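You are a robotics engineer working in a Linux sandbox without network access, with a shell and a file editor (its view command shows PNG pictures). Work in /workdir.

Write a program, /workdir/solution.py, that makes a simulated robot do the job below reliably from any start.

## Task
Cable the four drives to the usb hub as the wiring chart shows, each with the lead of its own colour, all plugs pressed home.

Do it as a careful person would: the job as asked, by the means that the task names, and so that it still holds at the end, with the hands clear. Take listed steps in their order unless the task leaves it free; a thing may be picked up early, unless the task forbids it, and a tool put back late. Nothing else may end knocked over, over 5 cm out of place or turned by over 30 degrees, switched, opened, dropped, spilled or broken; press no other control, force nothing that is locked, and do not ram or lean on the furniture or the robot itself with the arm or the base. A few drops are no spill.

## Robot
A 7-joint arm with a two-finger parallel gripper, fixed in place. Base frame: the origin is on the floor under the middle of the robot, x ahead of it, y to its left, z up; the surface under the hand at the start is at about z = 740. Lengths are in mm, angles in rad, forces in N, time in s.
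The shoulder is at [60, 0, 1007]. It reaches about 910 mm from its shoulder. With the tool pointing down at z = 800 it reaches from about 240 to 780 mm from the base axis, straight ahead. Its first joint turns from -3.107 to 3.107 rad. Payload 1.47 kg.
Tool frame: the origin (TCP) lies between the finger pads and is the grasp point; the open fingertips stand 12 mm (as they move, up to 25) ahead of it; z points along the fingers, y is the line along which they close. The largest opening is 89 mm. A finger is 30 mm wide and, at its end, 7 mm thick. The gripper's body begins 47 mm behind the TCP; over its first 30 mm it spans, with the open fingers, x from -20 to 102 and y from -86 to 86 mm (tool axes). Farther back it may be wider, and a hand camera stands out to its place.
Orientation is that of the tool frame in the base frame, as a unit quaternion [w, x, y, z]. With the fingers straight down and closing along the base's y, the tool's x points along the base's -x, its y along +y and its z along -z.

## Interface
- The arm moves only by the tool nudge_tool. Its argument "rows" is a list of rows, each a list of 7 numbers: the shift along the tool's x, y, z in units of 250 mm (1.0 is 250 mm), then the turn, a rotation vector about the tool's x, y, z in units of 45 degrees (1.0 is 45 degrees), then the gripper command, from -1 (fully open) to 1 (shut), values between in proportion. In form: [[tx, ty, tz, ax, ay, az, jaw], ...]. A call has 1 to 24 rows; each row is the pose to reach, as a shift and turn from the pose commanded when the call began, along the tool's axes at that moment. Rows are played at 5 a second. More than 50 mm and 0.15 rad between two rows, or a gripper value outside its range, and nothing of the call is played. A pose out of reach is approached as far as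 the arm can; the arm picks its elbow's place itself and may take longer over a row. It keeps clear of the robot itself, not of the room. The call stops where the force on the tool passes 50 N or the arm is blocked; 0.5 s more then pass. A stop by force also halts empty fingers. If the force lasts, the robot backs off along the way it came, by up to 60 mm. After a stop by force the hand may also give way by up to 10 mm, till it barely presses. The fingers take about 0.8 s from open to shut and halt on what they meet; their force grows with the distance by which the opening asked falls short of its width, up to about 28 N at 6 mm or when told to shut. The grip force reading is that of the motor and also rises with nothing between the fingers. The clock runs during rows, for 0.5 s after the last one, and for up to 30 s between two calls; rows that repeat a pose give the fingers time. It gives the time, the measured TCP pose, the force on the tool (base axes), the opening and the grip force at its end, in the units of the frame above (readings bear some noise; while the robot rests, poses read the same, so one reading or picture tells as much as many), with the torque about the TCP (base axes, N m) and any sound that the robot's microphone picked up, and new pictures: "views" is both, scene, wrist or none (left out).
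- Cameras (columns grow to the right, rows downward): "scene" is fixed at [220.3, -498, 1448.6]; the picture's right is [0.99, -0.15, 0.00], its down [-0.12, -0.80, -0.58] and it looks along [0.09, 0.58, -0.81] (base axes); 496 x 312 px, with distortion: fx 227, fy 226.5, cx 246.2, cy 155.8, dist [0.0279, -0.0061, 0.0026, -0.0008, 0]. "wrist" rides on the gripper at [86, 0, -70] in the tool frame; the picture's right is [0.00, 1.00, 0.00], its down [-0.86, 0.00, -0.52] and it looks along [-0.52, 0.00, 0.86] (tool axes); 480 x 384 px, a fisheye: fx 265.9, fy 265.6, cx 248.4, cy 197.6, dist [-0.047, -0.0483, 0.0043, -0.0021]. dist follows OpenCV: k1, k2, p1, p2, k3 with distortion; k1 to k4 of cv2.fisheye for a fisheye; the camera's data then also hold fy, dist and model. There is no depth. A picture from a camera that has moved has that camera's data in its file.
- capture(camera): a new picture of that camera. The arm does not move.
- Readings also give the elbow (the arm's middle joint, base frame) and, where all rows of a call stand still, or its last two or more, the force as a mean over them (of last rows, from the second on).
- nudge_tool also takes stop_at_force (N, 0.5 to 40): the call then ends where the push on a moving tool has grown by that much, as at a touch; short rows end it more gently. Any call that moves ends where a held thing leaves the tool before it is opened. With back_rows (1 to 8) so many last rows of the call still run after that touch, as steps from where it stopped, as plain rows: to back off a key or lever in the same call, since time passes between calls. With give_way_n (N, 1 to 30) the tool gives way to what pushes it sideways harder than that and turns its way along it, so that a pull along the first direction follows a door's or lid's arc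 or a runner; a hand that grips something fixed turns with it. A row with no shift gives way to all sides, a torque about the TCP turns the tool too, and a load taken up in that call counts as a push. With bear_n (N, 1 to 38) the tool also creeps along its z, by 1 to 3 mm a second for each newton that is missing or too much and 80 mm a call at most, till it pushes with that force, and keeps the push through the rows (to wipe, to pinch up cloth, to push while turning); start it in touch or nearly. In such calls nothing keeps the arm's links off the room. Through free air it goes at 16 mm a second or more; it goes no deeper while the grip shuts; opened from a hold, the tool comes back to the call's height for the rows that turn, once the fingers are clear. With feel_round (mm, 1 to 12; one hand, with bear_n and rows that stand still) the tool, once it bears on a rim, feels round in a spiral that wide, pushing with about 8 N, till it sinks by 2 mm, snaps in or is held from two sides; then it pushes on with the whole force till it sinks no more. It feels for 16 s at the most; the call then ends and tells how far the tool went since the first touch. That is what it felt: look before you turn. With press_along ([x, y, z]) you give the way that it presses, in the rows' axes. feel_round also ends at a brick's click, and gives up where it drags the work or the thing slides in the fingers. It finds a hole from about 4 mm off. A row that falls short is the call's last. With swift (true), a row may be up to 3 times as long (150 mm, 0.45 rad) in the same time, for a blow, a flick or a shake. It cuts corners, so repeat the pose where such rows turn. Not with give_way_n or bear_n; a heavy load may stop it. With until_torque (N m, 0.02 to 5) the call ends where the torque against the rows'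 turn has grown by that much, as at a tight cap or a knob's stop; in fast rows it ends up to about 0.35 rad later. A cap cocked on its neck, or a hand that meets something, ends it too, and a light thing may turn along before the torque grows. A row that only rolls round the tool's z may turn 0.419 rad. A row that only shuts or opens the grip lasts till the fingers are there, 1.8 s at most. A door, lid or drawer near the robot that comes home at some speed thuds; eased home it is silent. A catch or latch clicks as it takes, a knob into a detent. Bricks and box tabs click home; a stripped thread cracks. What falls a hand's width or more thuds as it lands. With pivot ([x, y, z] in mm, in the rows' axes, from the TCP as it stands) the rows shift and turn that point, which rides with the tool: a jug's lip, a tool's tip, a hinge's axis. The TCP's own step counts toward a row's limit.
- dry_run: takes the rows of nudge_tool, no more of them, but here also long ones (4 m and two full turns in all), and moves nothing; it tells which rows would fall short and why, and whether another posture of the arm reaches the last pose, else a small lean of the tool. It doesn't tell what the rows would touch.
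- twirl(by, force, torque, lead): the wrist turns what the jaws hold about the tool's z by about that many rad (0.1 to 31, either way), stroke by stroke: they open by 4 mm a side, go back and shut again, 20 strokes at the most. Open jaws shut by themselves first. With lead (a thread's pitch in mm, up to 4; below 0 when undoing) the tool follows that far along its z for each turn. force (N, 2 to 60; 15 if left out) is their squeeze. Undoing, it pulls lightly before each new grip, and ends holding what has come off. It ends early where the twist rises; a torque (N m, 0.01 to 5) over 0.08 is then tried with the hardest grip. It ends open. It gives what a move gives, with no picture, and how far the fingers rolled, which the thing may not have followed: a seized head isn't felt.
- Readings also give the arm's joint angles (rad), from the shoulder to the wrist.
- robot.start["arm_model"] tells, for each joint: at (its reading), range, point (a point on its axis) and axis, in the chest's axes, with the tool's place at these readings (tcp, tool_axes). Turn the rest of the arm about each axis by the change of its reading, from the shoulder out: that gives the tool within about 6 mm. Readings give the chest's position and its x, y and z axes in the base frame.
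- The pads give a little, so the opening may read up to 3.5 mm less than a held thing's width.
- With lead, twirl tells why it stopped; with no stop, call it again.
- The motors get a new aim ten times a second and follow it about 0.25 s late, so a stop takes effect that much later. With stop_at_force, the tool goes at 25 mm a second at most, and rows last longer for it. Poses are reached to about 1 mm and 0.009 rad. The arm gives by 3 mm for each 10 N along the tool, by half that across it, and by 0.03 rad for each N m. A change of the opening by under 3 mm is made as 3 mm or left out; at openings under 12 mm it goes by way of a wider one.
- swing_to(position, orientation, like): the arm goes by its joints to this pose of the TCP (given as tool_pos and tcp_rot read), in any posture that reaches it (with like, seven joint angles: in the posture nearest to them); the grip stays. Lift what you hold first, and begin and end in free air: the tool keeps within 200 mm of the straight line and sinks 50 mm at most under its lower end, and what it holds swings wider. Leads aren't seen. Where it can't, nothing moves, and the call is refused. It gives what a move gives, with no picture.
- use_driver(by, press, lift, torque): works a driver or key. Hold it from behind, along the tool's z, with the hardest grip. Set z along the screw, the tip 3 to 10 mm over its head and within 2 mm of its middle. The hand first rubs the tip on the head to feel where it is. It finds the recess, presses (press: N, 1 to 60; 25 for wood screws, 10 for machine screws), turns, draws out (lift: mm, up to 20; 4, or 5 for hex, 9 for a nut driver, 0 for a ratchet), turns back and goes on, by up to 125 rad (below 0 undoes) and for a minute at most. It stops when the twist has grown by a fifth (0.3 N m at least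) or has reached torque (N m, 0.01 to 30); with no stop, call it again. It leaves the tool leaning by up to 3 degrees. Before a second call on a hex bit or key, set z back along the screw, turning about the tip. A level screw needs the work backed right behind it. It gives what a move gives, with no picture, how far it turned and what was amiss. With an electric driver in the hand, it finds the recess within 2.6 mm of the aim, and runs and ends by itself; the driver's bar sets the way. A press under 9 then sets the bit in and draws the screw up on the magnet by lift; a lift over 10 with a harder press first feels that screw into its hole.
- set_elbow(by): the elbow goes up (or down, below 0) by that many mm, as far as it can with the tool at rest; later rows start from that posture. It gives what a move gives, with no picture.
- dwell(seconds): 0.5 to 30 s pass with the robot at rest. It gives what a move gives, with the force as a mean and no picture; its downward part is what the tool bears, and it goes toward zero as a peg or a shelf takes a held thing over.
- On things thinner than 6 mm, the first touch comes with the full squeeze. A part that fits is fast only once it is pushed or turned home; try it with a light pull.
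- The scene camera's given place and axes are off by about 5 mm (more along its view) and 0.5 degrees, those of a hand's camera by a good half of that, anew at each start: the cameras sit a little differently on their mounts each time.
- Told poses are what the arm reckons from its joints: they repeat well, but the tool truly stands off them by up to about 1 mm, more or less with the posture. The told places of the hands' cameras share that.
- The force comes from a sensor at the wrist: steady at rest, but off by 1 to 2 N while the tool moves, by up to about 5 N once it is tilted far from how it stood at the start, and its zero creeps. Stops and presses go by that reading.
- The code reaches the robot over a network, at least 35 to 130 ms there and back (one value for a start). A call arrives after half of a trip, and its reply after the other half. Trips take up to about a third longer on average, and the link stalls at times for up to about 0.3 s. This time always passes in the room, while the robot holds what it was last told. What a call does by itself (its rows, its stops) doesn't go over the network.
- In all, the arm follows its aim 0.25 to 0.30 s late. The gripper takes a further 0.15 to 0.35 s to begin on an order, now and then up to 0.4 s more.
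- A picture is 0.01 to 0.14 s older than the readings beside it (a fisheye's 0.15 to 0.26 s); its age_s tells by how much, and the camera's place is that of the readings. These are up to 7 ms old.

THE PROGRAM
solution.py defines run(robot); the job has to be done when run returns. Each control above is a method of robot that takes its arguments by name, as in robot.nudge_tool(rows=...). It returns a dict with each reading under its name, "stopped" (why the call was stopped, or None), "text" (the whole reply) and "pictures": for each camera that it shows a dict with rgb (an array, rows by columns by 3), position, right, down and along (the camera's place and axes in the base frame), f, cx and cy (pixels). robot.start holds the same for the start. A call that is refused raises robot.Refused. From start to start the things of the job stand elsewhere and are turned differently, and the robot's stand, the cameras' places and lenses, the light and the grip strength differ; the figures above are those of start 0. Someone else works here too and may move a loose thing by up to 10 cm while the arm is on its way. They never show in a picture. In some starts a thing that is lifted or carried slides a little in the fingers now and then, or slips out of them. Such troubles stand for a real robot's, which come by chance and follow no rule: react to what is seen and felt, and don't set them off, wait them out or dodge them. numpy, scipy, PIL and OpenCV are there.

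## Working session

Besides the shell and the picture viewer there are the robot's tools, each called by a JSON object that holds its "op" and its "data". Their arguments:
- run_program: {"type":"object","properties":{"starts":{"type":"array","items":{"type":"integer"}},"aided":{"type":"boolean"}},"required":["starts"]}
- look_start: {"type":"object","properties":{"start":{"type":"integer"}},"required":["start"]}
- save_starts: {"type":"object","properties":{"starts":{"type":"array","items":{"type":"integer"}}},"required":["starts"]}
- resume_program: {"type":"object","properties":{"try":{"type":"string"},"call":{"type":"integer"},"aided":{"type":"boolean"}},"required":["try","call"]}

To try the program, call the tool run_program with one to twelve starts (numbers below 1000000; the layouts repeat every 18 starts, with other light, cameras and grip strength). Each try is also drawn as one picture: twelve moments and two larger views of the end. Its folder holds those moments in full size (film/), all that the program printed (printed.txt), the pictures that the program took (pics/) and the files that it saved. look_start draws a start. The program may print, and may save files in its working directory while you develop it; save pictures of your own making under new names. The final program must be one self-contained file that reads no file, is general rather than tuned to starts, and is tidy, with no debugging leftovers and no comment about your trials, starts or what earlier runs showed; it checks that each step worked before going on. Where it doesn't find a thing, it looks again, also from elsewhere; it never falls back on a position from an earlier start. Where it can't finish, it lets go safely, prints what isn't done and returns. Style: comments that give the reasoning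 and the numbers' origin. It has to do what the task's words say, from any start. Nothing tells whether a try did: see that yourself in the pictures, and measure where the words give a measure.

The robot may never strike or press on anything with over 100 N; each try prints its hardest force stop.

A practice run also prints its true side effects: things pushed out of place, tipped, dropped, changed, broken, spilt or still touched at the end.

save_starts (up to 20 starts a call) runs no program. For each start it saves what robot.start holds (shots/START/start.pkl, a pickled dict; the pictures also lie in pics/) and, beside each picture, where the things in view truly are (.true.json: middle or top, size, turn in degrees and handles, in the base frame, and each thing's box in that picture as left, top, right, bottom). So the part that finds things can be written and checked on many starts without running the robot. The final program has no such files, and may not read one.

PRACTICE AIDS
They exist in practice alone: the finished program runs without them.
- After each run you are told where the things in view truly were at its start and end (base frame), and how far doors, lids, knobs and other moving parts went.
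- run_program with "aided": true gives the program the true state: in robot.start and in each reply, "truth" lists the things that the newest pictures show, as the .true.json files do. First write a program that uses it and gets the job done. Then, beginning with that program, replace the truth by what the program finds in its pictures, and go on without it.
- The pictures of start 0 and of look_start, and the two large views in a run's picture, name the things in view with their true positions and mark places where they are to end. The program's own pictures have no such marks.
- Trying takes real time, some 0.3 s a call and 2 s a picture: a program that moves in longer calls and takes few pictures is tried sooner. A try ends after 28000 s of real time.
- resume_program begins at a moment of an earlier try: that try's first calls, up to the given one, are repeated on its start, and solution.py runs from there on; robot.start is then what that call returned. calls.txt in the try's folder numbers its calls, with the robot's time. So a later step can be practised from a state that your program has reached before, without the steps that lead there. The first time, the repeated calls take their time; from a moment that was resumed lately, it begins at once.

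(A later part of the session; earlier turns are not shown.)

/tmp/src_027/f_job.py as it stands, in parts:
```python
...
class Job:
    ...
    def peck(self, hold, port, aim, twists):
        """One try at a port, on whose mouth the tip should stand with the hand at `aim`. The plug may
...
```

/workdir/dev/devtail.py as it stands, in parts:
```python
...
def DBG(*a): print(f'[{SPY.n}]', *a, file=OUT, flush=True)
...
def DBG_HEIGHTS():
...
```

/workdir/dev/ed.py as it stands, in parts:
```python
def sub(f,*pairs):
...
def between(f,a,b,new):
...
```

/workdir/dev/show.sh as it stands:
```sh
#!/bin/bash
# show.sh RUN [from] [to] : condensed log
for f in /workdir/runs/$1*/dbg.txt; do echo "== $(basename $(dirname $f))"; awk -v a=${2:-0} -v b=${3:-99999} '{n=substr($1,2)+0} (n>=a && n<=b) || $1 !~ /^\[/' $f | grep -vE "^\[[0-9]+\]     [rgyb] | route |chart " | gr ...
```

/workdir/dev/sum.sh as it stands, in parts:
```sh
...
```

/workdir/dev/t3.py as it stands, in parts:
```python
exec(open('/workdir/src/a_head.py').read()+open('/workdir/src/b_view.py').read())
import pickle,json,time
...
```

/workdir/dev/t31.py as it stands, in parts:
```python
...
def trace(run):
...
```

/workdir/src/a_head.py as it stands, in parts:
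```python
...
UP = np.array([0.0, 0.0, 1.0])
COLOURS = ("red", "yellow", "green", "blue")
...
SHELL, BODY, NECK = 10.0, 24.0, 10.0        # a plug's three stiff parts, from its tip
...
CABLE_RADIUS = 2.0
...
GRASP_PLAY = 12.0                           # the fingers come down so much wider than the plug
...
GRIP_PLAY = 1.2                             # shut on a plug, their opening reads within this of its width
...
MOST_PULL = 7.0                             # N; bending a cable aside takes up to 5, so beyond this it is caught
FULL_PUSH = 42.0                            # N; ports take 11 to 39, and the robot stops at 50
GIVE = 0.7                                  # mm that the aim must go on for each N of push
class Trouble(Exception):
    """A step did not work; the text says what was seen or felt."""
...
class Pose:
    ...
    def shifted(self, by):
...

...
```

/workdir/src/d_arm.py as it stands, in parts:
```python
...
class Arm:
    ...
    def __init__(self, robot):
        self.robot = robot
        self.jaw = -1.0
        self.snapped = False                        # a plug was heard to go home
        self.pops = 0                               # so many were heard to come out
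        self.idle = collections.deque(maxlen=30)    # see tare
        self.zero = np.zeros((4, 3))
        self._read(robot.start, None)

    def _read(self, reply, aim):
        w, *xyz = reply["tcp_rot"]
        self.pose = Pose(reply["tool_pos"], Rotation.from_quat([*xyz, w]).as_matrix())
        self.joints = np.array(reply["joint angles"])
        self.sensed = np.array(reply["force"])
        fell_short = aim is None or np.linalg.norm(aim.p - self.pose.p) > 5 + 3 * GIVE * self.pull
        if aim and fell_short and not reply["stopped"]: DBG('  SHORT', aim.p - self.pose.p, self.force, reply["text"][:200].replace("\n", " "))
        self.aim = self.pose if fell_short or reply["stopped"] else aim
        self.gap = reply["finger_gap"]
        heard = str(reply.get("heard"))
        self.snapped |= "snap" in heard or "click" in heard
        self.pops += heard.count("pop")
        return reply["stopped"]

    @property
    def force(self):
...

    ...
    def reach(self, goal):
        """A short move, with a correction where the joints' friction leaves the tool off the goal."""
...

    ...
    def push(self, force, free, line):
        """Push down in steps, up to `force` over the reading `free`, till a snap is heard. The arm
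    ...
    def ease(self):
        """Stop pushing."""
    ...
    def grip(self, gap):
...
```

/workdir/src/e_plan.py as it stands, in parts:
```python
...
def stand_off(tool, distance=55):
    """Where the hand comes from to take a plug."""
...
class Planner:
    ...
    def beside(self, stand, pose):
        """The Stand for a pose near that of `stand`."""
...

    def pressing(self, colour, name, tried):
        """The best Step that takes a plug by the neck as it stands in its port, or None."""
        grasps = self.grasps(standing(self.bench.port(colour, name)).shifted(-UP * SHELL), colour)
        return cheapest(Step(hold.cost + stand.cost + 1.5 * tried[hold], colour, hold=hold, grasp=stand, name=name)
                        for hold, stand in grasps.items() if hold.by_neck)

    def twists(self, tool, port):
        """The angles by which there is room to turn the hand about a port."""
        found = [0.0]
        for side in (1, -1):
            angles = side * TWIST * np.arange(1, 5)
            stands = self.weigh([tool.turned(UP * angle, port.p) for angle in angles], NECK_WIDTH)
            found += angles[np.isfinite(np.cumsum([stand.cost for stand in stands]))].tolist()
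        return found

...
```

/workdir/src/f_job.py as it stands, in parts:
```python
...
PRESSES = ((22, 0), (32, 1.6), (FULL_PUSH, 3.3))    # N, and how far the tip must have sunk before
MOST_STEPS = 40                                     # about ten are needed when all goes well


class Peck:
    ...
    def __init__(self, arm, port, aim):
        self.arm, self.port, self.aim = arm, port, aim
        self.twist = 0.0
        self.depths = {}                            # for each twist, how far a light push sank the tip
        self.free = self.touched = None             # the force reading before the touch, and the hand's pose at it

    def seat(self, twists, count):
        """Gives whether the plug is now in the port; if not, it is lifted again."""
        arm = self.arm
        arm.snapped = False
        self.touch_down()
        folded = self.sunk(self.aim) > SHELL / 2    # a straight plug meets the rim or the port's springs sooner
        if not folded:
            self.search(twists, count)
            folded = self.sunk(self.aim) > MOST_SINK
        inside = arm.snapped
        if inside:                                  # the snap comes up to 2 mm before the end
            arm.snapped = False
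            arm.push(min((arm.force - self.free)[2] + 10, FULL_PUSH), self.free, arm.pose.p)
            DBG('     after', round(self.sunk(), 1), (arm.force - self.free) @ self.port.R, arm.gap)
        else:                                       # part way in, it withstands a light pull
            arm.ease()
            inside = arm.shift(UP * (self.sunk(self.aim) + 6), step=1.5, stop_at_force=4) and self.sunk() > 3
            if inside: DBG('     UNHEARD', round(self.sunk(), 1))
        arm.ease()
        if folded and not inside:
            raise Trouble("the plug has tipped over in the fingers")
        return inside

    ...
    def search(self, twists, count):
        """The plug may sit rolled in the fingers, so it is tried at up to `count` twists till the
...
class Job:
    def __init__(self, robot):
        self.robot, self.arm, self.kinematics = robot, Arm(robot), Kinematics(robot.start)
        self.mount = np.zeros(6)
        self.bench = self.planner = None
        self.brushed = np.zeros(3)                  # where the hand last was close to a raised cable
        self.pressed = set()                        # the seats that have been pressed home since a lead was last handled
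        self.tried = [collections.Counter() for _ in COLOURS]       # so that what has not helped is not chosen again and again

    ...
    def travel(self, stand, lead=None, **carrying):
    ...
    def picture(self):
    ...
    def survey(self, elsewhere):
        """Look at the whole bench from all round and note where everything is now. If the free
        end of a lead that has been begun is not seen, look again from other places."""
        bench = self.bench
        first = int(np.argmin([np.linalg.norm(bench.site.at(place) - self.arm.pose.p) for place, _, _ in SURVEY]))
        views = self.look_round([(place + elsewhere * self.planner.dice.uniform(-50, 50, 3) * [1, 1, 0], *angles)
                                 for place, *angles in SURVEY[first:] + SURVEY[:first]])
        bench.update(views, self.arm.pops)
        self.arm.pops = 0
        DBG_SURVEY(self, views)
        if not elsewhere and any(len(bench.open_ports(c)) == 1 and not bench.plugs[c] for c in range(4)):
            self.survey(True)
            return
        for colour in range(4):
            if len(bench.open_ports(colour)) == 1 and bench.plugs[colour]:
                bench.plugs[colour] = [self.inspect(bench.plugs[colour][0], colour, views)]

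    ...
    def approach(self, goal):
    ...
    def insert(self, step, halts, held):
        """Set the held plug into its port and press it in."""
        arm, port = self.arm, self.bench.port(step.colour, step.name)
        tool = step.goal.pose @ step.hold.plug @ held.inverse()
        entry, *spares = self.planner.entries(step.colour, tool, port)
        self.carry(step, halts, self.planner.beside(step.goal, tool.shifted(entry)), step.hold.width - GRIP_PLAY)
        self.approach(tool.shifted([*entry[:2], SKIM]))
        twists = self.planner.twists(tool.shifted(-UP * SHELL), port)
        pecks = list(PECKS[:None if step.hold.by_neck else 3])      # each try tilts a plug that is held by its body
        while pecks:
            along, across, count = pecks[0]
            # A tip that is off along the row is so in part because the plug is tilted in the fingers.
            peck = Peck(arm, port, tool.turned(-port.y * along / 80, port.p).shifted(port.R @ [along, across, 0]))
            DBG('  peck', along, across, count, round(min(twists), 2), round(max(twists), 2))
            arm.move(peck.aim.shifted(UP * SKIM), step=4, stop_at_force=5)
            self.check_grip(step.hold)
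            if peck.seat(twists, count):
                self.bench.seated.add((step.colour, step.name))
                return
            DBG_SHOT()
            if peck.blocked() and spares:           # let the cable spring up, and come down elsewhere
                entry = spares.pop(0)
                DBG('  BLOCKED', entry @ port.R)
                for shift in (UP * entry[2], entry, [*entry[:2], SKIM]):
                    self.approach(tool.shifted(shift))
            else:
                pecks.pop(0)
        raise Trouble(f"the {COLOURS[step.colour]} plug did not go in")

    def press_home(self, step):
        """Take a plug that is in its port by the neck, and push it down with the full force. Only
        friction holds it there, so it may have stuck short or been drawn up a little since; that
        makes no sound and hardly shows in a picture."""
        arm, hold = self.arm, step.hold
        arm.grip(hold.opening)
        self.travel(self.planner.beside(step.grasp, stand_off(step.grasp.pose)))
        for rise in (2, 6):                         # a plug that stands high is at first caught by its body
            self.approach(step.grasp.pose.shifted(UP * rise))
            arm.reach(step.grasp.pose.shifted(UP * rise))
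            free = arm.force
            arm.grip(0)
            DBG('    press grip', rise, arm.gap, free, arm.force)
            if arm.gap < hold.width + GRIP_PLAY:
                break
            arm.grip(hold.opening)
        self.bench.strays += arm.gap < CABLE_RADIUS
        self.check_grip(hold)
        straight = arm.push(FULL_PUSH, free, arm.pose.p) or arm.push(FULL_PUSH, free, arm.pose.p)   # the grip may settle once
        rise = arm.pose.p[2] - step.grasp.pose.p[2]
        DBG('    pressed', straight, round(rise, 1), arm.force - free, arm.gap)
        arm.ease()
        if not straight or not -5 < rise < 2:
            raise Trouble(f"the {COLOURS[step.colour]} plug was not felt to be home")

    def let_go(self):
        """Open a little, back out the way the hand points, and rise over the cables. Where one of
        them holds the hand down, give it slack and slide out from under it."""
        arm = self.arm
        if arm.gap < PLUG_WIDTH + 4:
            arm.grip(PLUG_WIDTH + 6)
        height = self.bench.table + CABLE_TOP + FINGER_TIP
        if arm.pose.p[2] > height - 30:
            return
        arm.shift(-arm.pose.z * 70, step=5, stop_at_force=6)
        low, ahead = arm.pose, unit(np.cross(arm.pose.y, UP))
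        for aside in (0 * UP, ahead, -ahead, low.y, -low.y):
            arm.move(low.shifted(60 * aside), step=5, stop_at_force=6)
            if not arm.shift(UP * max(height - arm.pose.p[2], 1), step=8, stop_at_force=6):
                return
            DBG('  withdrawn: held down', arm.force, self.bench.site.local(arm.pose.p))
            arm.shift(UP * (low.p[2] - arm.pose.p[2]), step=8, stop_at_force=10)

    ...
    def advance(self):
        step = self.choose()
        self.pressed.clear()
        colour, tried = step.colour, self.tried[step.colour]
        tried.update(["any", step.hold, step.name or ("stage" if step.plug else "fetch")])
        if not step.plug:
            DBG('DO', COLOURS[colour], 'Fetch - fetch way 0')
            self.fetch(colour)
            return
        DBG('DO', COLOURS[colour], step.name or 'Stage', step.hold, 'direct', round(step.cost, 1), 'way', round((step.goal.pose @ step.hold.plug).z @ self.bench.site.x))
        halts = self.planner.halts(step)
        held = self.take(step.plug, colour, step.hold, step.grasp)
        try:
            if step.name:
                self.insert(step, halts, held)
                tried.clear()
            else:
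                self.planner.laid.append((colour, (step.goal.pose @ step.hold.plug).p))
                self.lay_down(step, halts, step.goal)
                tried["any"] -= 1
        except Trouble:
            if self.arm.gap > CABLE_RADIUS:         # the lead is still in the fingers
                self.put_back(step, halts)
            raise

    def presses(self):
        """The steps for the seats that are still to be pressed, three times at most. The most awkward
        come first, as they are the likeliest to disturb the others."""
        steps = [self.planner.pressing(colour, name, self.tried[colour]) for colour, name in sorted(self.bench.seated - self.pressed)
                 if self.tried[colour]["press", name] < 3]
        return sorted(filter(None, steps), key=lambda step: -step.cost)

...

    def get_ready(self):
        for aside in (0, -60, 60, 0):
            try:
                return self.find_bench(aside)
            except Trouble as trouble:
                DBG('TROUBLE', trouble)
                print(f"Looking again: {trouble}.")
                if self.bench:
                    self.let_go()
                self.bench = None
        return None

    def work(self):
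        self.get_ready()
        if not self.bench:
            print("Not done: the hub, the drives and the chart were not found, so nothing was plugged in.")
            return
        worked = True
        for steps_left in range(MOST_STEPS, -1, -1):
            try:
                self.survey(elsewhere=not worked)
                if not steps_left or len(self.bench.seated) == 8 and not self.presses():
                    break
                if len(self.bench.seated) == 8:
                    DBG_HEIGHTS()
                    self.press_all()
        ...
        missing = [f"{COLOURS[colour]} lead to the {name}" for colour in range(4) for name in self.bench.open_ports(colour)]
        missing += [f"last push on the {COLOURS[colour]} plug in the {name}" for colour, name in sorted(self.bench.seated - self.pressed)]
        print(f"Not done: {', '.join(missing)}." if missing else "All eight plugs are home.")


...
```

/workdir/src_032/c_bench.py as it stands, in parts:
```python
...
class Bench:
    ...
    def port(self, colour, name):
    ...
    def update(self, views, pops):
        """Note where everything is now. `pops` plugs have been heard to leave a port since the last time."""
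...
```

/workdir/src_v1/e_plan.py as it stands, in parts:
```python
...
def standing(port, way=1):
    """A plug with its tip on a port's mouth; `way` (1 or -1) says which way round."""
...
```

```bash
cd /workdir; cat > dev/presses.py <<'E'
import glob,re,sys
for f in sorted(glob.glob(f'/workdir/runs/{sys.argv[1]}/dbg.txt')):
    print('==',f.split('/')[-2],end=''); on=False; H={}
    for l in open(f):
        l=re.sub(r'\[ ','[',re.sub(' +',' ',l.strip())); w=l.split()
        if 'HEIGHTS' in l:
            on=True; N={x[:2]:int(x[2:].split('/')[0]) for x in w if '/' in x}
            print(''.join(f' {k}={v}' for k,v in N.items() if H.get(k,0)!=v),end=''); H.update(N)
        elif ' DO ' in l and 'Press' in l: on=True; print(f'\n{w[0]} {w[2][0]}{w[3][5]} {w[4]} {w[6]}',end='')
        elif 'UNHEARD' in l: print(' UNHEARD',w[0],end='')
        elif not on: continue
        elif 'press grip' in l: print(f' g{w[4]}',end='')
        elif 'pressed' in l: print(' '+' '.join(w[2:]).replace('True ',''),end='')
        elif re.search('TROUBLE|PULL|withdrawn| DO ',l): print(' |',l[:48],end='')
    print()
E
python3 dev/presses.py '035*'
```

```text
== 035_start198 gh=1
[730] rb N45/4a2 2.8 g6.0 -0.8 [-1.6 0.5 41.3] 6.0
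[753] yb N58/4a3 2.4 g6.0 0.7 [-3.6 1.2 42.6] 6.0 yb=1
[772] gb N58/4a3 2.4 g6.0 -4.6 [-4.5 3.4 41.3] 8.8 gb=1
[791] rh N45/4a2 1.8 g4.8 | [800] TROUBLE the fingers are 5 mm apart, not 6 
[826] rh N60/24a2 4.9 g6.0 -1.2 [-5.6 -0.5 41.7] 6.0
[845] bh N45/21a2 4.5 g6.0 -0.7 [-3.1 0.4 40.9] 5.2
[864] gh N38/20a0 1.4 g6.0 -1.6 [-4.7 3.6 46.3] 6.0 gh=0
[887] yh N58/4a2 1.0 g6.0 -0.9 [-5.7 2.6 45.5] 6.0
[908] bb N45/21a0 0.6 g6.0 -1.3 [-2.3 5.1 41.8] 6.0
== 035_start199 yh=1
[796] yb N60/24a0 5.6 g5.9 -1.2 [-4.6 -8.3 42.1] 5.9
[820] bb N68/8a0 2.7 g5.9 -1.0 [-3.8 -7. 41.5] 5.9 | [839] withdrawn: held down [-0.4 -0.6 1.5] [93.3 bb=1
[844] rb N58/4a1 2.5 g7.8 g4.3 | [863] TROUBLE the fingers are 4 mm apart, not 6 
[887] gb N60/24a2 4.6 g5.9 -1.1 [0.3 -4.9 41.6] 5.9
[912] rb N68/8a1 2.2 g6.8 False -2.7 [-5.7 -10.5 32. ] 8.7 | [929] TROUBLE the red plug was not felt to be ho
[953] rb N58/8a1 4.3 g5.6 False -2.6 [-5.9 -10.7 33.3] 5.9 | [969] TROUBLE the red plug was not felt to be ho
[994] gh N52/4a0 1.3 g5.6 -6.1 [0.1 -10.9 41.5] 2.8 | [1013] TROUBLE the green plug was not felt to be
[1039] yh N58/4a2 1.0 g5.9 -2.1 [-4.4 -4. 42. ] 5.9 yh=0
[1062] gh N68/8a0 0.9 g8.1 g6.5 4.5 [-5.1 -0.4 41.5] 5.9 | [1085] TROUBLE the green plug was not felt to be
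[1110] rh N60/24a2 0.8 g5.9 -1.1 [-3.1 -7.4 43.7] 5.9
[1133] gh N45/21a0 0.7 g5.9 0.7 [-7.2 -4.1 43. ] 5.9
[1155] bh N45/21a2 0.5 g5.9 -1.1 [-1.8 -6.1 42.5] 5.9
== 035_start200 yb=1 yh=1
[722] rb N60/24a2 4.7 g5.9 -1.4 [-2.3 -6.5 41.3] 5.9
[743] yb N45/21a0 1.2 g5.9 -1.2 [-4. -9.1 41.4] 5.9 yb=0
[767] yh N58/4a2 1.0 g5.9 -2.1 [-5. -5.4 42.7] 5.9 yh=0
[788] rh N45/21a2 0.9 g6.8 1.5 [-1.4 -8.4 42.3] 5.9
[806] gh N45/21a0 0.7 g5.9 -1.4 [-4.5 -2.7 42.6] 5.9
[829] gb N45/21a0 0.7 g5.9 -1.3 [-2.9 -7.6 42.2] 5.9
[850] bb N45/21a0 0.6 g5.9 -1.2 [-6.2 -5.6 42.4] 5.9
[871] bh N45/21a2 0.6 g5.9 -1.2 [-2.3 -7.7 43. ] 5.9
== 035_start201 yh=1
[710] yb N68/8a0 1.6 g6.0 -2.2 [-3.4 -8.8 41.7] 6.0
[733] rb N58/4a2 1.4 g6.0 -1.2 [-2. -3.7 41.1] 6.0
[757] gb N58/8a2 1.4 g6.0 False 2.3 [-4.4 -4.9 12.9] 6.0 | [767] TROUBLE the green plug was not felt to be 
[794] bb N68/8a2 1.5 g6.0 -1.7 [-3.8 -3. 42.1] 6.0
[820] gb N58/4a2 1.2 g6.0 -1.3 [-3.7 -4.6 41.6] 6.0
[840] yh N58/4a2 1.1 g6.0 -1.7 [-3.4 -4.6 43.5] 6.0 yh=0
[861] rh N60/24a2 0.8 g6.0 -1.3 [-2.3 -6.5 42.8] 6.0
[882] gh N45/21a0 0.6 g6.0 -1.1 [-7.8 -2.3 45. ] 6.0
[906] bh N45/21a2 0.6 g6.0 -1.1 [-0.6 -4.7 41.7] 6.0
== 035_start202 yh=1
[982] rb N58/4a3 4.2 g5.2 -5.5 [4.1 0.1 42.9] 5.5 | [1000] TROUBLE the red plug was not felt to be h
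[1027] rb N45/21a2 4.5 g6.1 -1.2 [-6.8 -0.3 42. ] 6.1
[1046] gb N68/8a3 2.1 g6.1 -2.0 [-5.6 1.4 42.3] 6.1
[1068] bb N45/4a0 2.0 g3.5 | [1077] TROUBLE the fingers are 4 mm apart, not 6
[1105] yb N58/4a3 2.4 g6.1 -4.9 [-4.8 -0.8 42.2] 8.7 yb=1
[1131] gh N60/24a2 1.3 g6.1 -1.2 [-8.8 -4.3 43.1] 6.1
[1149] bb N52/4a0 1.3 g6.1 -1.6 [-5. 0.9 41. ] 6.1
[1170] rh N58/8a2 1.1 g6.1 -1.6 [-3.9 -3.3 44. ] 6.1
[1191] yh N58/4a2 1.0 g6.1 -1.7 [-3.1 -1.1 43.4] 6.1 yh=0
[1210] bh N38/20a2 1.0 g6.1 -1.0 [-3.6 -5.1 45.8] 6.1
== 035_start203 yb=1 rh=1
[890] yh N45/21a2 4.5 g6.0 -1.3 [-1.4 -6.2 45.3] 6.0
[910] yb N68/8a3 2.1 g6.0 -2.7 [3.1 0.8 41.4] 6.0 yb=0
[931] gb N58/8a2 1.7 g6.0 -1.5 [-1.8 -5.1 43.1] 6.0
[952] gh N45/4a0 1.5 g3.9 | [959] TROUBLE the fingers are 4 mm apart, not 6 
[985] bh N45/21a0 4.7 g6.0 -1.3 [-3.4 -5.2 42.4] 6.0
[1005] gh N58/4a0 4.4 g6.0 -1.6 [-7.3 -3.8 44.1] 6.0
[1025] rh N60/24a0 1.0 g6.0 -1.1 [-6.9 -7.9 44.6] 6.0 rh=0
[1043] bb N45/21a0 0.6 g6.0 -1.3 [-3.5 -1.8 42.4] 6.0
[1064] rb N45/21a2 0.5 g6.0 -1.2 [-2. -6.2 44. ] 6.0
== 035_start204 bh=1
[909] yb N60/24a2 4.7 g5.9 -1.1 [-3. -7.4 40.5] 5.9
[929] gb N45/21a0 4.6 g7.3 g7.3 | [942] TROUBLE the fingers are 28 mm apart, not 6
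[965] gb N38/20a0 4.7 g7.3 g5.9 -1.2 [-5.6 -5.4 43.4] 5.9
[994] rb N68/8a1 2.2 g5.9 False -1.0 [-5. -11.3 41.6] 5.9 | [1013] TROUBLE the red plug was not felt to be h
[1036] gh N15/12a0 3.0 g5.9 -1.7 [-1.6 -5.8 42.2] 5.9
[1058] rb N58/8a1 2.6 g3.1 | [1072] TROUBLE the fingers are 3 mm apart, not 6
[1095] rb N58/4a1 2.6 g3.1 | [1103] TROUBLE the fingers are 3 mm apart, not 6
[1125] rh N45/21a2 0.9 g5.9 -1.0 [-1.1 -4.8 42.8] 5.9
[1147] yh N22/15a2 0.8 g5.9 -1.7 [-1.9 -3.6 41.9] 5.9
[1167] bh N45/21a2 0.7 g5.9 -0.7 [-3.2 -6.6 43.3] 5.9 bh=0
[1188] bb N45/21a0 0.6 g5.9 -1.3 [-5.5 -3.7 41.9] 5.9
== 035_start205 bb=1 rh=1
[967] rb N58/4a1 4.3 g3.6 | [975] TROUBLE the fingers are 4 mm apart, not 6 
[1009] rb N68/8a1 4.4 g6.1 False 2.1 [-8.2 -0.4 19.9] 6.1 | [1021] TROUBLE the red plug was not felt to be h rb=1
[1056] rb N45/21a2 4.6 g6.1 -0.7 [-4.9 -3.7 44.9] 6.1 rb=0
[1075] yb N68/8a3 2.2 g6.1 -1.1 [-9.1 -1.1 41.5] 6.1
[1095] gb N68/8a3 2.1 g6.1 -3.2 [-9.4 -0. 44.4] 8.7 gb=1
[1116] bh N45/21a0 2.1 g6.1 -1.5 [-8. 3.3 46.5] 6.1
[1138] gh N52/4a0 1.4 g6.1 -2.0 [-4.8 1.9 41.3] 6.1
[1155] yh N52/4a2 1.1 g6.1 -1.6 [-3.3 -2.9 42.3] 6.1
[1176] rh N45/21a2 1.1 g7.6 g6.8 -0.7 [-3.3 -4.7 48.8] 6.1 rh=0
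[1199] bb N45/21a0 0.6 g6.1 -1.3 [-8.4 1.6 45.8] 6.1 bb=0
== 035_start206
[698] rb N68/8a2 5.7 g5.9 -1.2 [-5. -8.3 41.4] 5.9
[721] rh N68/8a1 2.3 g5.9 False -0.6 [-4.3 -9.9 33.2] 5.9 | [738] TROUBLE the red plug was not felt to be ho
[760] rh N45/21a0 4.7 g5.6 -0.9 [-4.9 -5. 41.1] 5.9
[781] bh N68/8a2 1.2 g5.9 -1.0 [-3.2 -6.7 42.2] 5.9
[803] yb N60/24a0 1.2 g5.9 -1.4 [-3.7 -6.9 41.2] 5.9
[828] yh N30/18a2 1.0 g5.9 -1.4 [-1.9 -5.4 41.9] 5.9
[853] gh N30/18a0 0.8 g5.9 -1.8 [-4.8 -3.8 42.1] 5.9
[877] gb N45/21a0 0.6 g5.9 -1.1 [-2.9 -5.5 41.9] 5.9
[899] bb N45/21a0 0.6 g5.9 -1.1 [-2.3 -7. 41.4] 5.9
== 035_start207
[705] rb N45/21a2 4.6 g5.9 -1.1 [-3.6 -8. 43.8] 5.9
[725] yb N68/8a0 1.8 g5.9 -1.2 [-4. -7.6 41.7] 5.9
[748] yh N15/12a2 1.4 g5.9 -1.7 [-0.9 -3.5 40.7] 5.9
[769] bb N68/8a0 0.9 g5.9 -1.1 [-5.3 -4. 43.2] 5.9
[796] rh N45/21a2 0.9 g9.5 g5.9 3.5 [-0.1 -6.4 42.6] 5.9 | [819] TROUBLE the red plug was not felt to be ho
[843] rh N60/24a2 4.8 g5.9 -1.2 [-0.9 -9. 44.5] 5.9
[863] bh N60/24a0 1.0 g7.2 g3.6 | [875] TROUBLE the fingers are 4 mm apart, not 6  bh=1
[898] bh N60/24a0 2.5 g6.8 False 1.1 [-1.6 -0.3 0.2] 6.8 | [908] TROUBLE the blue plug was not felt to be h bh=0
[931] bh N30/18a2 3.5 g6.8 -1.6 [-2. -6.7 42.8] 6.8
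[952] gb N45/21a0 0.9 g5.9 -1.0 [-5.2 -7.7 42.9] 5.9
[977] gh N38/20a0 0.7 g5.9 -1.4 [-6.6 -4.6 45.7] 5.9
== 035_start209
[675] gb N45/21a0 4.7 g7.2 g3.2 | [689] TROUBLE the fingers are 3 mm apart, not 6 
[715] gh N68/8a2 2.8 g6.1 -1.1 [-5.8 -5.6 45.3] 6.1
[737] rh N30/18a0 2.1 g6.1 -1.8 [-6.2 4. 45.9] 6.1
[760] yb N60/24a0 1.0 g6.1 -1.1 [-10.9 -1.3 43.6] 6.1
[783] gb N38/20a0 0.7 g7.2 g7.2 | [795] TROUBLE the fingers are 28 mm apart, not 6
[823] gb N58/4a2 4.3 g7.5 g2.9 | [836] TROUBLE the fingers are 3 mm apart, not 6 
[863] bh N30/18a2 0.7 g6.1 -1.8 [-3.9 -3.8 44.9] 6.1 | [883] withdrawn: held down [0.9 0.7 -3.9] [-93.  | [886] withdrawn: held down [1.3 0.2 -1.7] [-34.2
[891] bb N45/21a0 0.6 g6.1 -1.2 [-6.7 2.3 44.3] 6.1
[913] rb N45/21a2 0.5 g6.1 -1.3 [-5.5 -4.1 41.9] 6.1
[933] yh N45/21a2 0.4 g6.1 -1.4 [-3.9 -4.5 42.5] 6.1
== 035_start211 gh=1
[679] rb N68/8a1 4.8 g5.9 -0.6 [-9.6 -3.1 40.6] 5.9
[705] bh N45/21a0 4.3 | [714] TROUBLE the hand met something
[738] bh N60/24a2 5.0 g5.9 -1.1 [-7.8 -4.5 43.3] 5.9
[760] rh N30/18a0 5.0 g5.9 -1.7 [-6.2 2.7 40.6] 5.9
[781] gb N45/21a0 4.6 g8.4 g5.9 -0.3 [-5.1 5.1 41.3] 7.3
[806] yb N58/4a3 2.8 g5.9 -5.4 [-3.1 -0.4 43.7] 8.9 | [821] TROUBLE the yellow plug was not felt to be
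[847] yb N58/4a3 4.5 g5.9 -5.0 [-3.8 -1.1 41.7] 8.9
[870] yh N58/4a2 1.0 g5.9 -1.8 [-4.3 -2.9 46.7] 5.9
[890] bb N22/15a0 0.9 g5.9 -1.6 [-5.8 -0.4 43.3] 5.9
[912] gh N30/18a0 0.7 g5.9 -1.9 [-4.8 2.7 41.8] 5.9 gh=0
```

```bash
cd /workdir && for f in runs/035*/dbg.txt; do echo -n "${f:14:3}: "; grep -E " DO |sink.*True| after " $f | grep -v -E "Press|Stage" | sed -E 's/\[ +/[/g; s/ +/ /g' | python3 -c "
import sys,re
for l in sys.stdin:
    w=l.split()
    if ' DO ' in l: h=w[4]; continue
    F=[float(x) for x in re.search(r'\[(-?[\d.]+) (-?[\d.]+) (-?[\d.]+)',l[7:]).groups()]
    if 'sink' in l: s=float(w[3]); f=F[2]
    else: print(f'{h[:3]} {f:.0f}>{F[2]:.0f}({(F[0]**2+F[1]**2)**.5:.0f}) {float(w[2])-s:+.1f}',end=' | ')
print()"; done; dev/sum.sh 035 | grep -v "P N" | tr '\n' ';' | sed 's/==/\n==/g' | cut -c1-900
```

```text
198: N58 11>22(4) +0.3 | N30 17>26(3) +1.2 | N58 11>23(3) +0.3 | N45 12>24(5) +0.8 | N58 20>31(5) +1.3 | N52 20>30(4) +1.1 | N45 14>25(3) +0.6 | N38 26>36(5) +0.1 | 
199: N58 21>31(5) +0.2 | N45 15>24(4) +0.3 | N52 26>34(6) +0.3 | N45 0>11(4) +0.2 | N52 22>32(3) +0.2 | N58 14>23(6) +0.3 | N45 23>32(4) +0.4 | N45 14>24(5) +0.6 | 
200: N58 16>24(3) +2.2 | N45 15>26(5) +0.4 | N52 11>21(5) +0.3 | N30 22>35(5) +2.0 | N58 13>24(4) +0.3 | N52 21>31(3) +0.2 | N45 21>33(5) +1.2 | N30 23>32(6) +0.2 | 
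201: N58 12>22(3) +0.5 | N45 16>25(3) +0.2 | N52 15>25(5) +0.2 | N30 18>29(4) +0.6 | N45 11>21(3) +0.4 | N38 16>26(3) +1.6 | N52 11>23(4) +0.2 | N58 21>32(4) +0.1 | 
202: N58 25>35(2) +0.2 | N0/ 14>23(2) +3.4 | N45 22>33(4) +0.3 | N22 17>29(3) +0.8 | N58 11>22(5) +0.2 | N45 25>36(3) +0.2 | N58 12>22(4) +0.2 | N48 20>29(5) +0.3 | 
203: N58 9>19(3) +0.2 | N15 9>19(1) +1.1 | N52 26>37(5) +0.2 | N0/ 16>29(4) +0.6 | N58 15>24(4) +0.5 | N45 12>22(3) +0.3 | N58 21>33(4) +0.3 | B50 22>34(6) +0.2 | 
204: N58 20>30(4) +0.1 | N45 12>21(4) +0.8 | N52 16>25(4) +0.3 | N68 14>25(6) +1.2 | N58 28>38(10) +0.4 | N58 21>31(11) +0.3 | N45 9>21(2) +1.3 | N30 21>30(4) +0.1 | 
205: N45 25>34(5) +0.3 | N30 23>34(2) +0.1 | N58 13>26(2) +0.5 | N0/ 13>23(3) +0.2 | N52 25>37(10) +0.3 | N45 17>26(3) +0.2 | N58 18>27(3) +0.3 | N58 16>26(4) +0.8 | 
206: N58 1>12(2) +0.1 | N15 16>25(2) +2.7 | N52 12>22(4) +0.3 | N22 11>21(3) +0.3 | N45 13>23(4) +0.3 | N38 13>23(3) +0.2 | N58 13>23(3) +0.5 | N58 12>22(3) +0.1 | 
207: N58 14>24(3) +0.7 | N45 21>31(4) +0.2 | N52 19>29(4) +0.3 | N68 20>34(7) +2.9 | N58 23>33(5) +0.2 | N45 15>25(4) +0.4 | N45 12>24(3) +0.4 | N30 14>24(2) +1.1 | 
209: N58 13>24(4) +0.3 | N45 14>26(4) +0.6 | N52 12>23(3) +1.4 | B30 12>23(3) +0.3 | N45 9>18(2) +1.0 | N38 18>28(3) +2.1 | N58 16>26(5) +0.8 | N0/ 15>23(0) +3.8 | 
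211: N52 10>20(6) +0.4 | N52 12>23(4) +0.2 | N45 11>23(3) +0.3 | N45 10>19(4) +0.5 | N45 8>21(4) +0.3 | N30 17>27(4) +0.5 | N52 23>32(4) +0.6 | N45 14>24(4) +0.2 | 
;
== 035_start198;[64] yb N58/4a0  1 p1 +yb;[147] yh N30/18a0  -1 p1 +yh;[201] bh N58/4a0  -1 p1 +bh;[284] bb N45/4a0  1 p1 +bb;[343] rS B0/4a0  0;[385] rh N58/4a0  -1 p1 +rh;[472] rb N52/4a0  -1 p1 +rb;[536] gS B0/4a0  0;[582] gh N45/4a0  1 p1 +gh;[663] gb N38/20a0  1 p1 | [728] searched hub [-0.9 -0.2 0. ] 11 +gb;
== 035_start199;[65] bh N58/4a0  -1 p1 +bh;[140] bb N45/4a0  1 p1 +bb;[204] yb N52/4a0  1 p1 +yb;[289] yh N45/4a0  -1 p1 +yh;[356] rS B0/4b0  0;[400] rh N52/4a0  -1 p1 +rh;[482] rb N58/4a3  -1 p1 +rb;[544] gS B-20/4b0  0;[589] gh N45/4a0  1 p1 +gh;[675] gS B0/4b0  0;[732] gb N45/21a0  1 p1 +gb;
== 035_start200;[63] bh N58/4a0  -1 p1 +bh;[143] bb N45/4a0  1 p1 +bb;[207] yb N52/4a0  1 p1 +yb;[284] yh N30/18a0  -1 p1 +yh;[343] rS B0/4a0  0;[387] rh N58/4a0  -1 p1 +rh;[464] rb N52/4a0  -1 p1 | [513] withdrawn: held down [0.7 -3.1 -2.9] [-115.1 116.1 199.8] +rb;[533] gS B15/4a0  0;[578] gh N45/4a0  1 p1 +gh;[654] gb N30/18a0  1 p1 +gb;
== 035_start201;[59] bh N58/4a0  -1 p1 +bh;[140] bb N45/4a0  1 p1 +bb;[196] yb N52/4a0  1 p1 +yb;[277] yh N30/18a0  -1 p1 +yh;[337] gh N45/4a0  1 p1 +gh;[417] gb N38/20a0  -1 p1 +gb;[477] rS B15/4a0  0;[523] rh N58/4a0  -1 | [545] a move ended early (;[569] rh N52/4a0  -1 p1 +rh;[642] rb N58/4a0  -1 p1 +rb;
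== 035_start202;[69] bh N58/4a0  -1 p1 +bh;[160] bb N0/4a0  1 p1 +bb;[219] yb N45/4a0  1 p1 +yb;[299] yh N30/18a0  -1 | [327] yellow plug slipped: fingers are 3 mm apart;[362] yS B15/7b3  -1;[420] yS B15/7a3  -1;[474] yF - fetch 0 | [474] FETCH yellow 1.9 [-200.9 42.8 25.5] [-213. -1.6 144. ];[517] yh N22/15a0  -1 p1 +yh;[586] rS B0/4a0  0;[632] rh N58/4a0  -1 p1 +rh;[714] rb N45/4a0  -1 p1 | [759] withdrawn: held down [-1.9 -3.1 -1.5] [-138.1 92.8 195.2] +rb;[781] gS B-20/4b0  0;[832] gh N58/4a0  -1 p1 +gh;[916] gb N48/8a0  -1 p1 +gb;
== 035_start203;[65] bh N58/4a0  -1 p1 +bh;[147] bb N45/4a0  1 | [167] blue lead was not lifted (;[196] bb N15/12a0  1 p1 +bb;[256] yb N45/4a0  1 | [301] yellow plug slipped: fingers are 3 mm apart;[324] yb N52/4a0  1 p1 +yb;[414] yh N0/4b0  -1 p1 +yh;[468] rS B-20/4a0  0;[518] rh N58/4a0  -1 p1 +rh;[598] rb N45/4a0  -1 p1 +rb;[657] gS B0/4a0  0;[700] gh N58/4a0  -1 p1 +gh;[797] gb B50/7a3  1 p2 +gb;
== 035_start204;[60] bh N58/4a0  -1 p1 +bh;[141] bb N45/4a0  1 p1 +bb;[196] yb N52/4a0  1 p1 +yb;[272] yh N60/24a1  1 | [293] fingers are 3 mm apart, not 6 mm;[328] yh N68/8a1  1 p2 +yh;[448] rS B0/4b0  0;[488] rh N58/4a0  -1 p1 +rh;[588] rb N58/4a3  -1 p1 +rb;[655] gS B0/4a0  0;[696] gh N45/4a0  1 p1 +gh;[773] gS B0/4b0  0;[831] gb N30/18a0  1 p1 | [907] searched hub [0.1 0.2 0. ] 9 +gb;
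== 035_start205;[70] yb N45/4a0  1 p1 +yb;[156] yh N30/18a0  -1 p1 +yh;[212] rh N45/4a0  -1 | [234] red lead was not lifted (;[260] rh N58/4a0  -1 p1 +rh;[359] rb N0/4a0  -1 p1 +rb;[427] bh N52/4a0  1 p2 +bh;[564] bb N45/4a0  1 p1 +bb;[641] gS B15/4b0  0;[686] gh N58/4a0  -1 p1 +gh;[777] gS B15/4b0  0;[825] gb N58/4a3  1 | [847] a move ended early ( | [871] searched hub [-0.2 0. 0. ] 10;[878] gb N58/8a3  1 p1 +gb;
== 035_start206;[65] bh N58/4a0  -1 p1 +bh;[149] bb N15/12a0  1 p1 +bb;[213] yb N52/4a0  1 p1 +yb;[287] yh N22/15a0  -1 p1 +yh;[352] gh N45/4a0  1 p1 +gh;[434] gb N38/20a0  1 p1 +gb;[495] rS B0/4a0  0;[545] rh N58/4a0  -1 p1 +rh;[623] rb N58/8a0  -1 p1 +rb;
== 035_start207;[64] bh N58/4a0  -1 p1 +bh;[142] bb N45/4a0  1 p1 +bb;[205] yb N52/4a0  1 p1 +yb;[284] yh N68/8a2  1 p1 +yh;[343] rS B0/4a0  0;[387] rh N58/4a0  -1 p1 +rh;[470] rb N45/4a0  -1 p1 +rb;[533] gS B15/4a0  0;[574] gh N45/4a0  1 p1 | [637] searched hub [0.1 -0.1 0. ] 11 +gh;[647] gb N30/18a0  1 p1 +gb;
== 035_start209;[70] bh N58/4a0  -1 p1 +bh;[151] bb N45/4a0  1 p1 +bb;[210] yb N52/4a0  1 p1 +yb;[284] yh B30/4a0  -1 p1 +yh;[341] gh N45/4a0  1 p1 +gh;[421] gb N38/20a0  -1 p1 +gb;[479] rS B0/4a0  0;[521] rh N58/4a0  1 p1 +rh;[606] rb N0/4a0  -1 p1 +rb;
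== 035_start211;[71] yb N52/4a0  1 p1 +yb;[153] yh N52/4a0  -1 p1 +yh;[212] bh N45/4a0  1 p1 +bh;[297] bb N45/4a0  1 p1 +bb;[360] gh N45/4a0  1 p1 +gh;[441] gb N30/18a0  1 p1 +gb;[504] rh N52/4a0  1 p1 +rh;[611] rb N45/21a0  -1 p1 | [656] withdrawn: held down [-1.9 -3.1 -2.1] [-108.8 121.1 200.8] +rb;
```

```bash
cd /workdir && python3 - <<'E'
import glob,re
for f in sorted(glob.glob('runs/03[0125]*/trace.txt')):
    out=[]
    for l in open(f):
        F=eval(re.search(r'F=(\[.*?\])',l)[1])
        if F[2]<-5 or 'pop' in l: out.append(f"{l.split()[0]}:{F[2]:.0f}"+'P'*('pop' in l))
    if out: print(f[5:17],' '.join(out[:14]))
E
sed -n '/^895 /,/^975 /p' runs/032_start121/trace.txt | sed -E 's/ q=\[[^]]*\]//; s/ t=[0-9.]+//' | cut -c1-130 | awk 'NR%2==0'
```

```text
031_start24/ 790:-8 791:-8 792:-9 793:-6 794:-6 795:-7 797:-8 798:-8 799:-8 800:-9 801:-6 802:-7 803:-9 805:-6
031_start26/ 816:-6 817:-8
032_start121 734:-8 735:-7
896 nudge p=[363.7, 14.2, 835.4] F=[-1.2, -4.6, 13.7] T=[0.31, -0.06, 0.23] gap=6.1  
898 nudge p=[362.7, 13.7, 834.7] F=[-4.3, -7.9, 23.7] T=[0.41, -0.12, 0.25] gap=6.1  
900 nudge p=[363.0, 16.6, 825.0] F=[-0.7, -2.7, 22.2] T=[-0.09, -0.11, 0.14] gap=5.8  
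902 nudge p=[362.3, 16.4, 846.2] F=[0.1, -0.6, 0.1] T=[0.03, 0.01, 0.08] gap=5.8  
905 nudge p=[366.9, 12.8, 846.6] F=[0.1, -0.7, 0.0] T=[0.03, 0.0, 0.05] gap=5.8  
907 nudge p=[368.1, 13.0, 846.2] F=[0.1, -0.8, 0.2] T=[0.02, 0.0, 0.05] gap=5.8  
909 nudge p=[367.4, 13.1, 832.8] F=[0.4, -1.3, 3.8] T=[0.0, 0.04, 0.06] gap=5.8  
911 nudge p=[368.3, 12.9, 827.8] F=[-0.9, -0.5, 12.5] T=[-0.15, 0.04, 0.0] gap=5.8  
913 nudge p=[368.6, 12.3, 826.5] F=[-0.4, 0.1, 23.1] T=[0.04, 0.03, 0.04] gap=5.8  
915 nudge p=[368.6, 10.3, 824.5] F=[-4.4, -4.0, 40.6] T=[0.21, 0.17, 0.3] gap=5.8  
917 nudge p=[369.6, 11.5, 826.4] F=[1.4, -0.2, 13.3] T=[-0.23, 0.03, 0.04] gap=5.8  
919 nudge p=[370.7, 11.9, 825.7] F=[-4.1, 0.4, 23.2] T=[-0.33, 0.02, -0.1] gap=5.8  
921 nudge p=[370.8, 11.7, 825.3] F=[-7.9, 0.0, 43.1] T=[-0.15, 0.12, 0.01] gap=5.8  
923 nudge p=[371.3, 12.6, 826.8] F=[-4.7, 0.1, 14.3] T=[-0.26, 0.0, -0.1] gap=5.8  
925 nudge p=[373.1, 12.2, 825.4] F=[-5.1, 2.0, 32.4] T=[-0.36, 0.04, -0.07] gap=5.8  
927 nudge p=[372.6, 12.2, 826.6] F=[-2.9, -0.6, 12.5] T=[-0.2, 0.01, -0.06] gap=5.8  
929 nudge p=[367.6, 12.0, 826.4] F=[2.2, -1.6, 11.9] T=[-0.2, 0.03, 0.07] gap=5.8  
931 nudge p=[366.9, 12.2, 825.0] F=[0.1, -3.3, 25.3] T=[0.05, -0.01, 0.12] gap=5.8  
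933 nudge p=[366.6, 11.4, 823.5] F=[-2.8, -5.2, 43.2] T=[0.25, -0.02, 0.21] gap=5.8  
935 nudge p=[366.1, 12.6, 825.4] F=[3.2, -0.8, 11.1] T=[-0.11, 0.05, 0.13] gap=5.8  
937 nudge p=[365.4, 12.6, 824.5] F=[3.0, -2.4, 21.3] T=[0.04, 0.0, 0.15] gap=5.8  
939 nudge p=[364.9, 11.9, 823.3] F=[-2.0, -5.2, 39.5] T=[0.25, 0.0, 0.31] gap=5.8  
941 nudge p=[364.6, 12.9, 824.9] F=[1.3, -0.4, 11.3] T=[-0.16, 0.06, 0.07] gap=5.8  
943 nudge p=[362.7, 14.5, 823.6] F=[2.0, -2.3, 10.4] T=[0.24, -0.23, 0.01] gap=5.8  
945 nudge p=[361.8, 13.7, 822.0] F=[-0.6, -3.7, 21.2] T=[0.54, -0.35, 0.11] gap=6.1  
947 nudge p=[361.6, 13.4, 821.1] F=[0.1, -2.7, 7.1] T=[0.12, -0.13, 0.0] gap=6.1  
949 nudge p=[359.9, 15.7, 821.5] F=[2.6, -0.3, 0.5] T=[0.13, -0.03, 0.16] gap=6.1  
952 nudge p=[371.0, 13.1, 846.1] F=[-0.1, -0.7, -0.1] T=[0.04, -0.03, 0.02] gap=5.8  
954 nudge p=[370.6, 13.1, 847.0] F=[-0.1, -0.8, -0.1] T=[0.05, -0.02, 0.03] gap=5.8  
956 nudge p=[371.3, 12.4, 833.7] F=[0.0, -0.7, 0.2] T=[0.03, -0.01, 0.04] gap=5.8  
958 nudge p=[371.6, 12.4, 826.2] F=[-0.6, -0.3, 3.1] T=[-0.01, 0.02, 0.02] gap=5.8  
960 nudge p=[371.7, 11.7, 822.1] F=[-1.4, -0.1, 12.9] T=[0.26, 0.04, 0.04] gap=5.8  
962 nudge p=[372.2, 11.4, 817.4] F=[-1.1, -2.5, 17.0] T=[0.14, 0.04, 0.0] gap=6.1  
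964 nudge p=[373.5, 12.2, 817.5] F=[-0.1, 0.5, 5.8] T=[0.06, -0.05, -0.12] gap=6.1  
966 nudge p=[372.3, 12.5, 848.9] F=[-0.4, -0.5, -0.1] T=[0.03, -0.07, -0.01] gap=5.8  
969 nudge p=[362.2, 79.0, 928.9] F=[-0.3, -0.6, 0.3] T=[0.02, -0.09, 0.0] gap=5.8  
971 swing p=[353.1, 153.0, 979.0] F=[0.1, -0.6, 0.1] T=[0.06, 0.0, 0.04] gap=5.8  
973 swing p=[336.0, 262.8, 1072.1] F=[0.0, -0.7, -0.4] T=[0.08, -0.02, 0.04] gap=5.8  
975 nudge p=[358.4, 262.1, 1188.1] F=[-0.2, -0.8, -0.3] T=[0.11, -0.05, 0.06] gap=5.8  
```

```bash
cd /workdir && cp -r src src_035 && python3 - <<'E'
import sys; sys.path.insert(0,'dev')
from ed import *
sub('a_head.py','''FULL_PUSH = 42.0 ''','''LEAST_HOLD = 5.0                            # N; as told, the slackest port lets its plug slide up from this pull on
FULL_PUSH = 42.0 ''')
sub('d_arm.py','''        self.pops = 0                               # so many were heard to come out
''','''        self.pops = 0                               # so many were heard to come out
        self.tugged = False                         # the hand may have drawn plugs up in their ports
''','''        self.pops += heard.count("pop")
''','''        self.pops += heard.count("pop")
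        self.tugged |= "pop" in heard or self.force[2] < -LEAST_HOLD
''','a plug was heard to go home','a plug was heard to snap in')
sub('f_job.py','''        self.free = self.touched = None             # the force reading before the touch, and the hand's pose at it
''','''        self.free = self.touched = None             # the force reading before the touch, and the hand's pose at it
        self.home = False                           # the plug snapped in and then withstood a harder push
''','''        if inside:                                  # the snap comes up to 2 mm before the end
            arm.snapped = False
            arm.push(min(''','''        if inside:                                  # the snap comes up to 3 mm before the end
            arm.snapped = False
            self.home = arm.push(min(''','''        if folded and not inside:
''','''        if folded and not inside:
            arm.tugged = True                       # it may have levered its neighbours
''','''        self.pressed = set()                        # the seats that have been pressed home since a lead was last handled
''','''        self.doubted = set()                        # the seats whose plugs may stand short of home
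''','''        self.pressed.clear()
''','','''        self.arm.pops = 0
''','''        self.doubted = {seat for seat in bench.seated if seat in self.doubted or self.arm.tugged}
        self.arm.pops, self.arm.tugged = 0, False
''','''                self.bench.seated.add((step.colour, step.name))
''','''                self.bench.seated.add((step.colour, step.name))
                if not (peck.home and step.hold.by_neck):           # fingers on the body may have slid down onto the housing
                    self.doubted.add((step.colour, step.name))
''')
between('f_job.py','    def press_home(self, step):','    def let_go(self):','''    def press_home(self, colour, name):
        """Take a plug that is in its port by the neck, and push it down with the full force. Only
        friction holds it there, so it can stick short or be drawn up a little; that makes no sound
        and hardly shows in a picture."""
        arm, tried = self.arm, self.tried[colour]
        tried["press", name] += 1
        hold, stand = self.planner.pressing(colour, name, tried)
        tried[hold] += 1
        DBG('DO', COLOURS[colour], 'Press' + name, hold, name, round(stand.cost, 1))
        arm.grip(hold.opening)
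        self.travel(self.planner.beside(stand, stand_off(stand.pose)))
        for rise in (1, 4, 7):                      # a plug that stands high is at first caught by its body
            arm.grip(hold.opening)
            self.approach(stand.pose.shifted(UP * rise))
            arm.reach(stand.pose.shifted(UP * rise))
            free = arm.force
            arm.grip(0)
            DBG('    press grip', rise, arm.gap, free, arm.force)
            if arm.gap < hold.opening - GRASP_PLAY - GRIP_PLAY:
                break
        if arm.gap < CABLE_RADIUS:
            self.bench.strays += 1
            raise Trouble(f"the {COLOURS[colour]} plug was not found in its port")
        # Once, the fingers may shift as they slide off a cable that they have caught too.
        straight = any(arm.push(FULL_PUSH, free, arm.pose.p) for _ in range(2))
        rise = arm.pose.p[2] - stand.pose.p[2]
        DBG('    pressed', straight, round(rise, 1), arm.force - free, arm.gap)
        arm.ease()
        if not straight or not -4 < rise < 2:       # else the fingers are not on the shoulders of a plug that is home
            raise Trouble(f"the {COLOURS[colour]} plug was not felt to be home")
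        self.doubted.remove((colour, name))

''')
between('f_job.py','    def presses(self):','    def get_ready(self):','')
between('f_job.py','''                if not steps_left or len(self.bench.seated) == 8 and''','''                worked = True
            except''','''                doubted = [(colour, name) for colour, name in self.doubted if self.tried[colour]["press", name] < MOST_PRESSES]
                DBG_HEIGHTS()
                if not steps_left or len(self.bench.seated) == 8 and not doubted:
                    break
                if doubted:
                    self.press_home(*min(doubted))
                else:
                    self.advance()
''')
sub('f_job.py','''        missing += [f"last push on the {COLOURS[colour]} plug in the {name}" for colour, name in sorted(self.bench.seated - self.pressed)]
''','''        missing += [f"last push on the {COLOURS[colour]} plug in the {name}" for colour, name in sorted(self.doubted)]
''','''MOST_STEPS = 40                                     # about ten are needed when all goes well
''','''MOST_STEPS = 50                                     # about ten are needed when all goes well
MOST_PRESSES = 4                                    # tries at pushing home a plug that is already in its port
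''')
between('e_plan.py','    def pressing(self','    def twists(self','''    def pressing(self, colour, name, tried):
        """The best hold and stand for taking a plug by the neck as it stands in its port. The fingers
        should have much of the neck, and the broad shoulders: they easily slide over the narrow ones."""
        grasps = self.grasps(standing(self.bench.port(colour, name)).shifted(-UP * SHELL), colour)
        costs = {hold: stand.cost + hold.cost + 4 * (hold.roll % 2) - 0.3 * hold.contact + 1.5 * tried[hold]
                 for hold, stand in grasps.items() if hold.by_neck}
        if not costs:
            raise Trouble(f"the {COLOURS[colour]} plug in the {name} is out of reach")
        hold = min(costs, key=costs.get)
        return hold, grasps[hold]

''')
E
cat > dev/x4.py <<'E'

# stress test of the pressing step: doubt every second plug as it is set, and all at the end
_insert = Job.insert
def insert(self, step, halts, held):
    _insert(self, step, halts, held)
    if (len(self.bench.seated) + int(self.robot.start['tool_pos'][1])) % 3 == 0: self.doubted.add((step.colour, step.name))
    if len(self.bench.seated) == 8: self.arm.tugged = True
Job.insert = insert
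E
dev/build.sh dev/x4.py
```

```text
2134 solution.py
```

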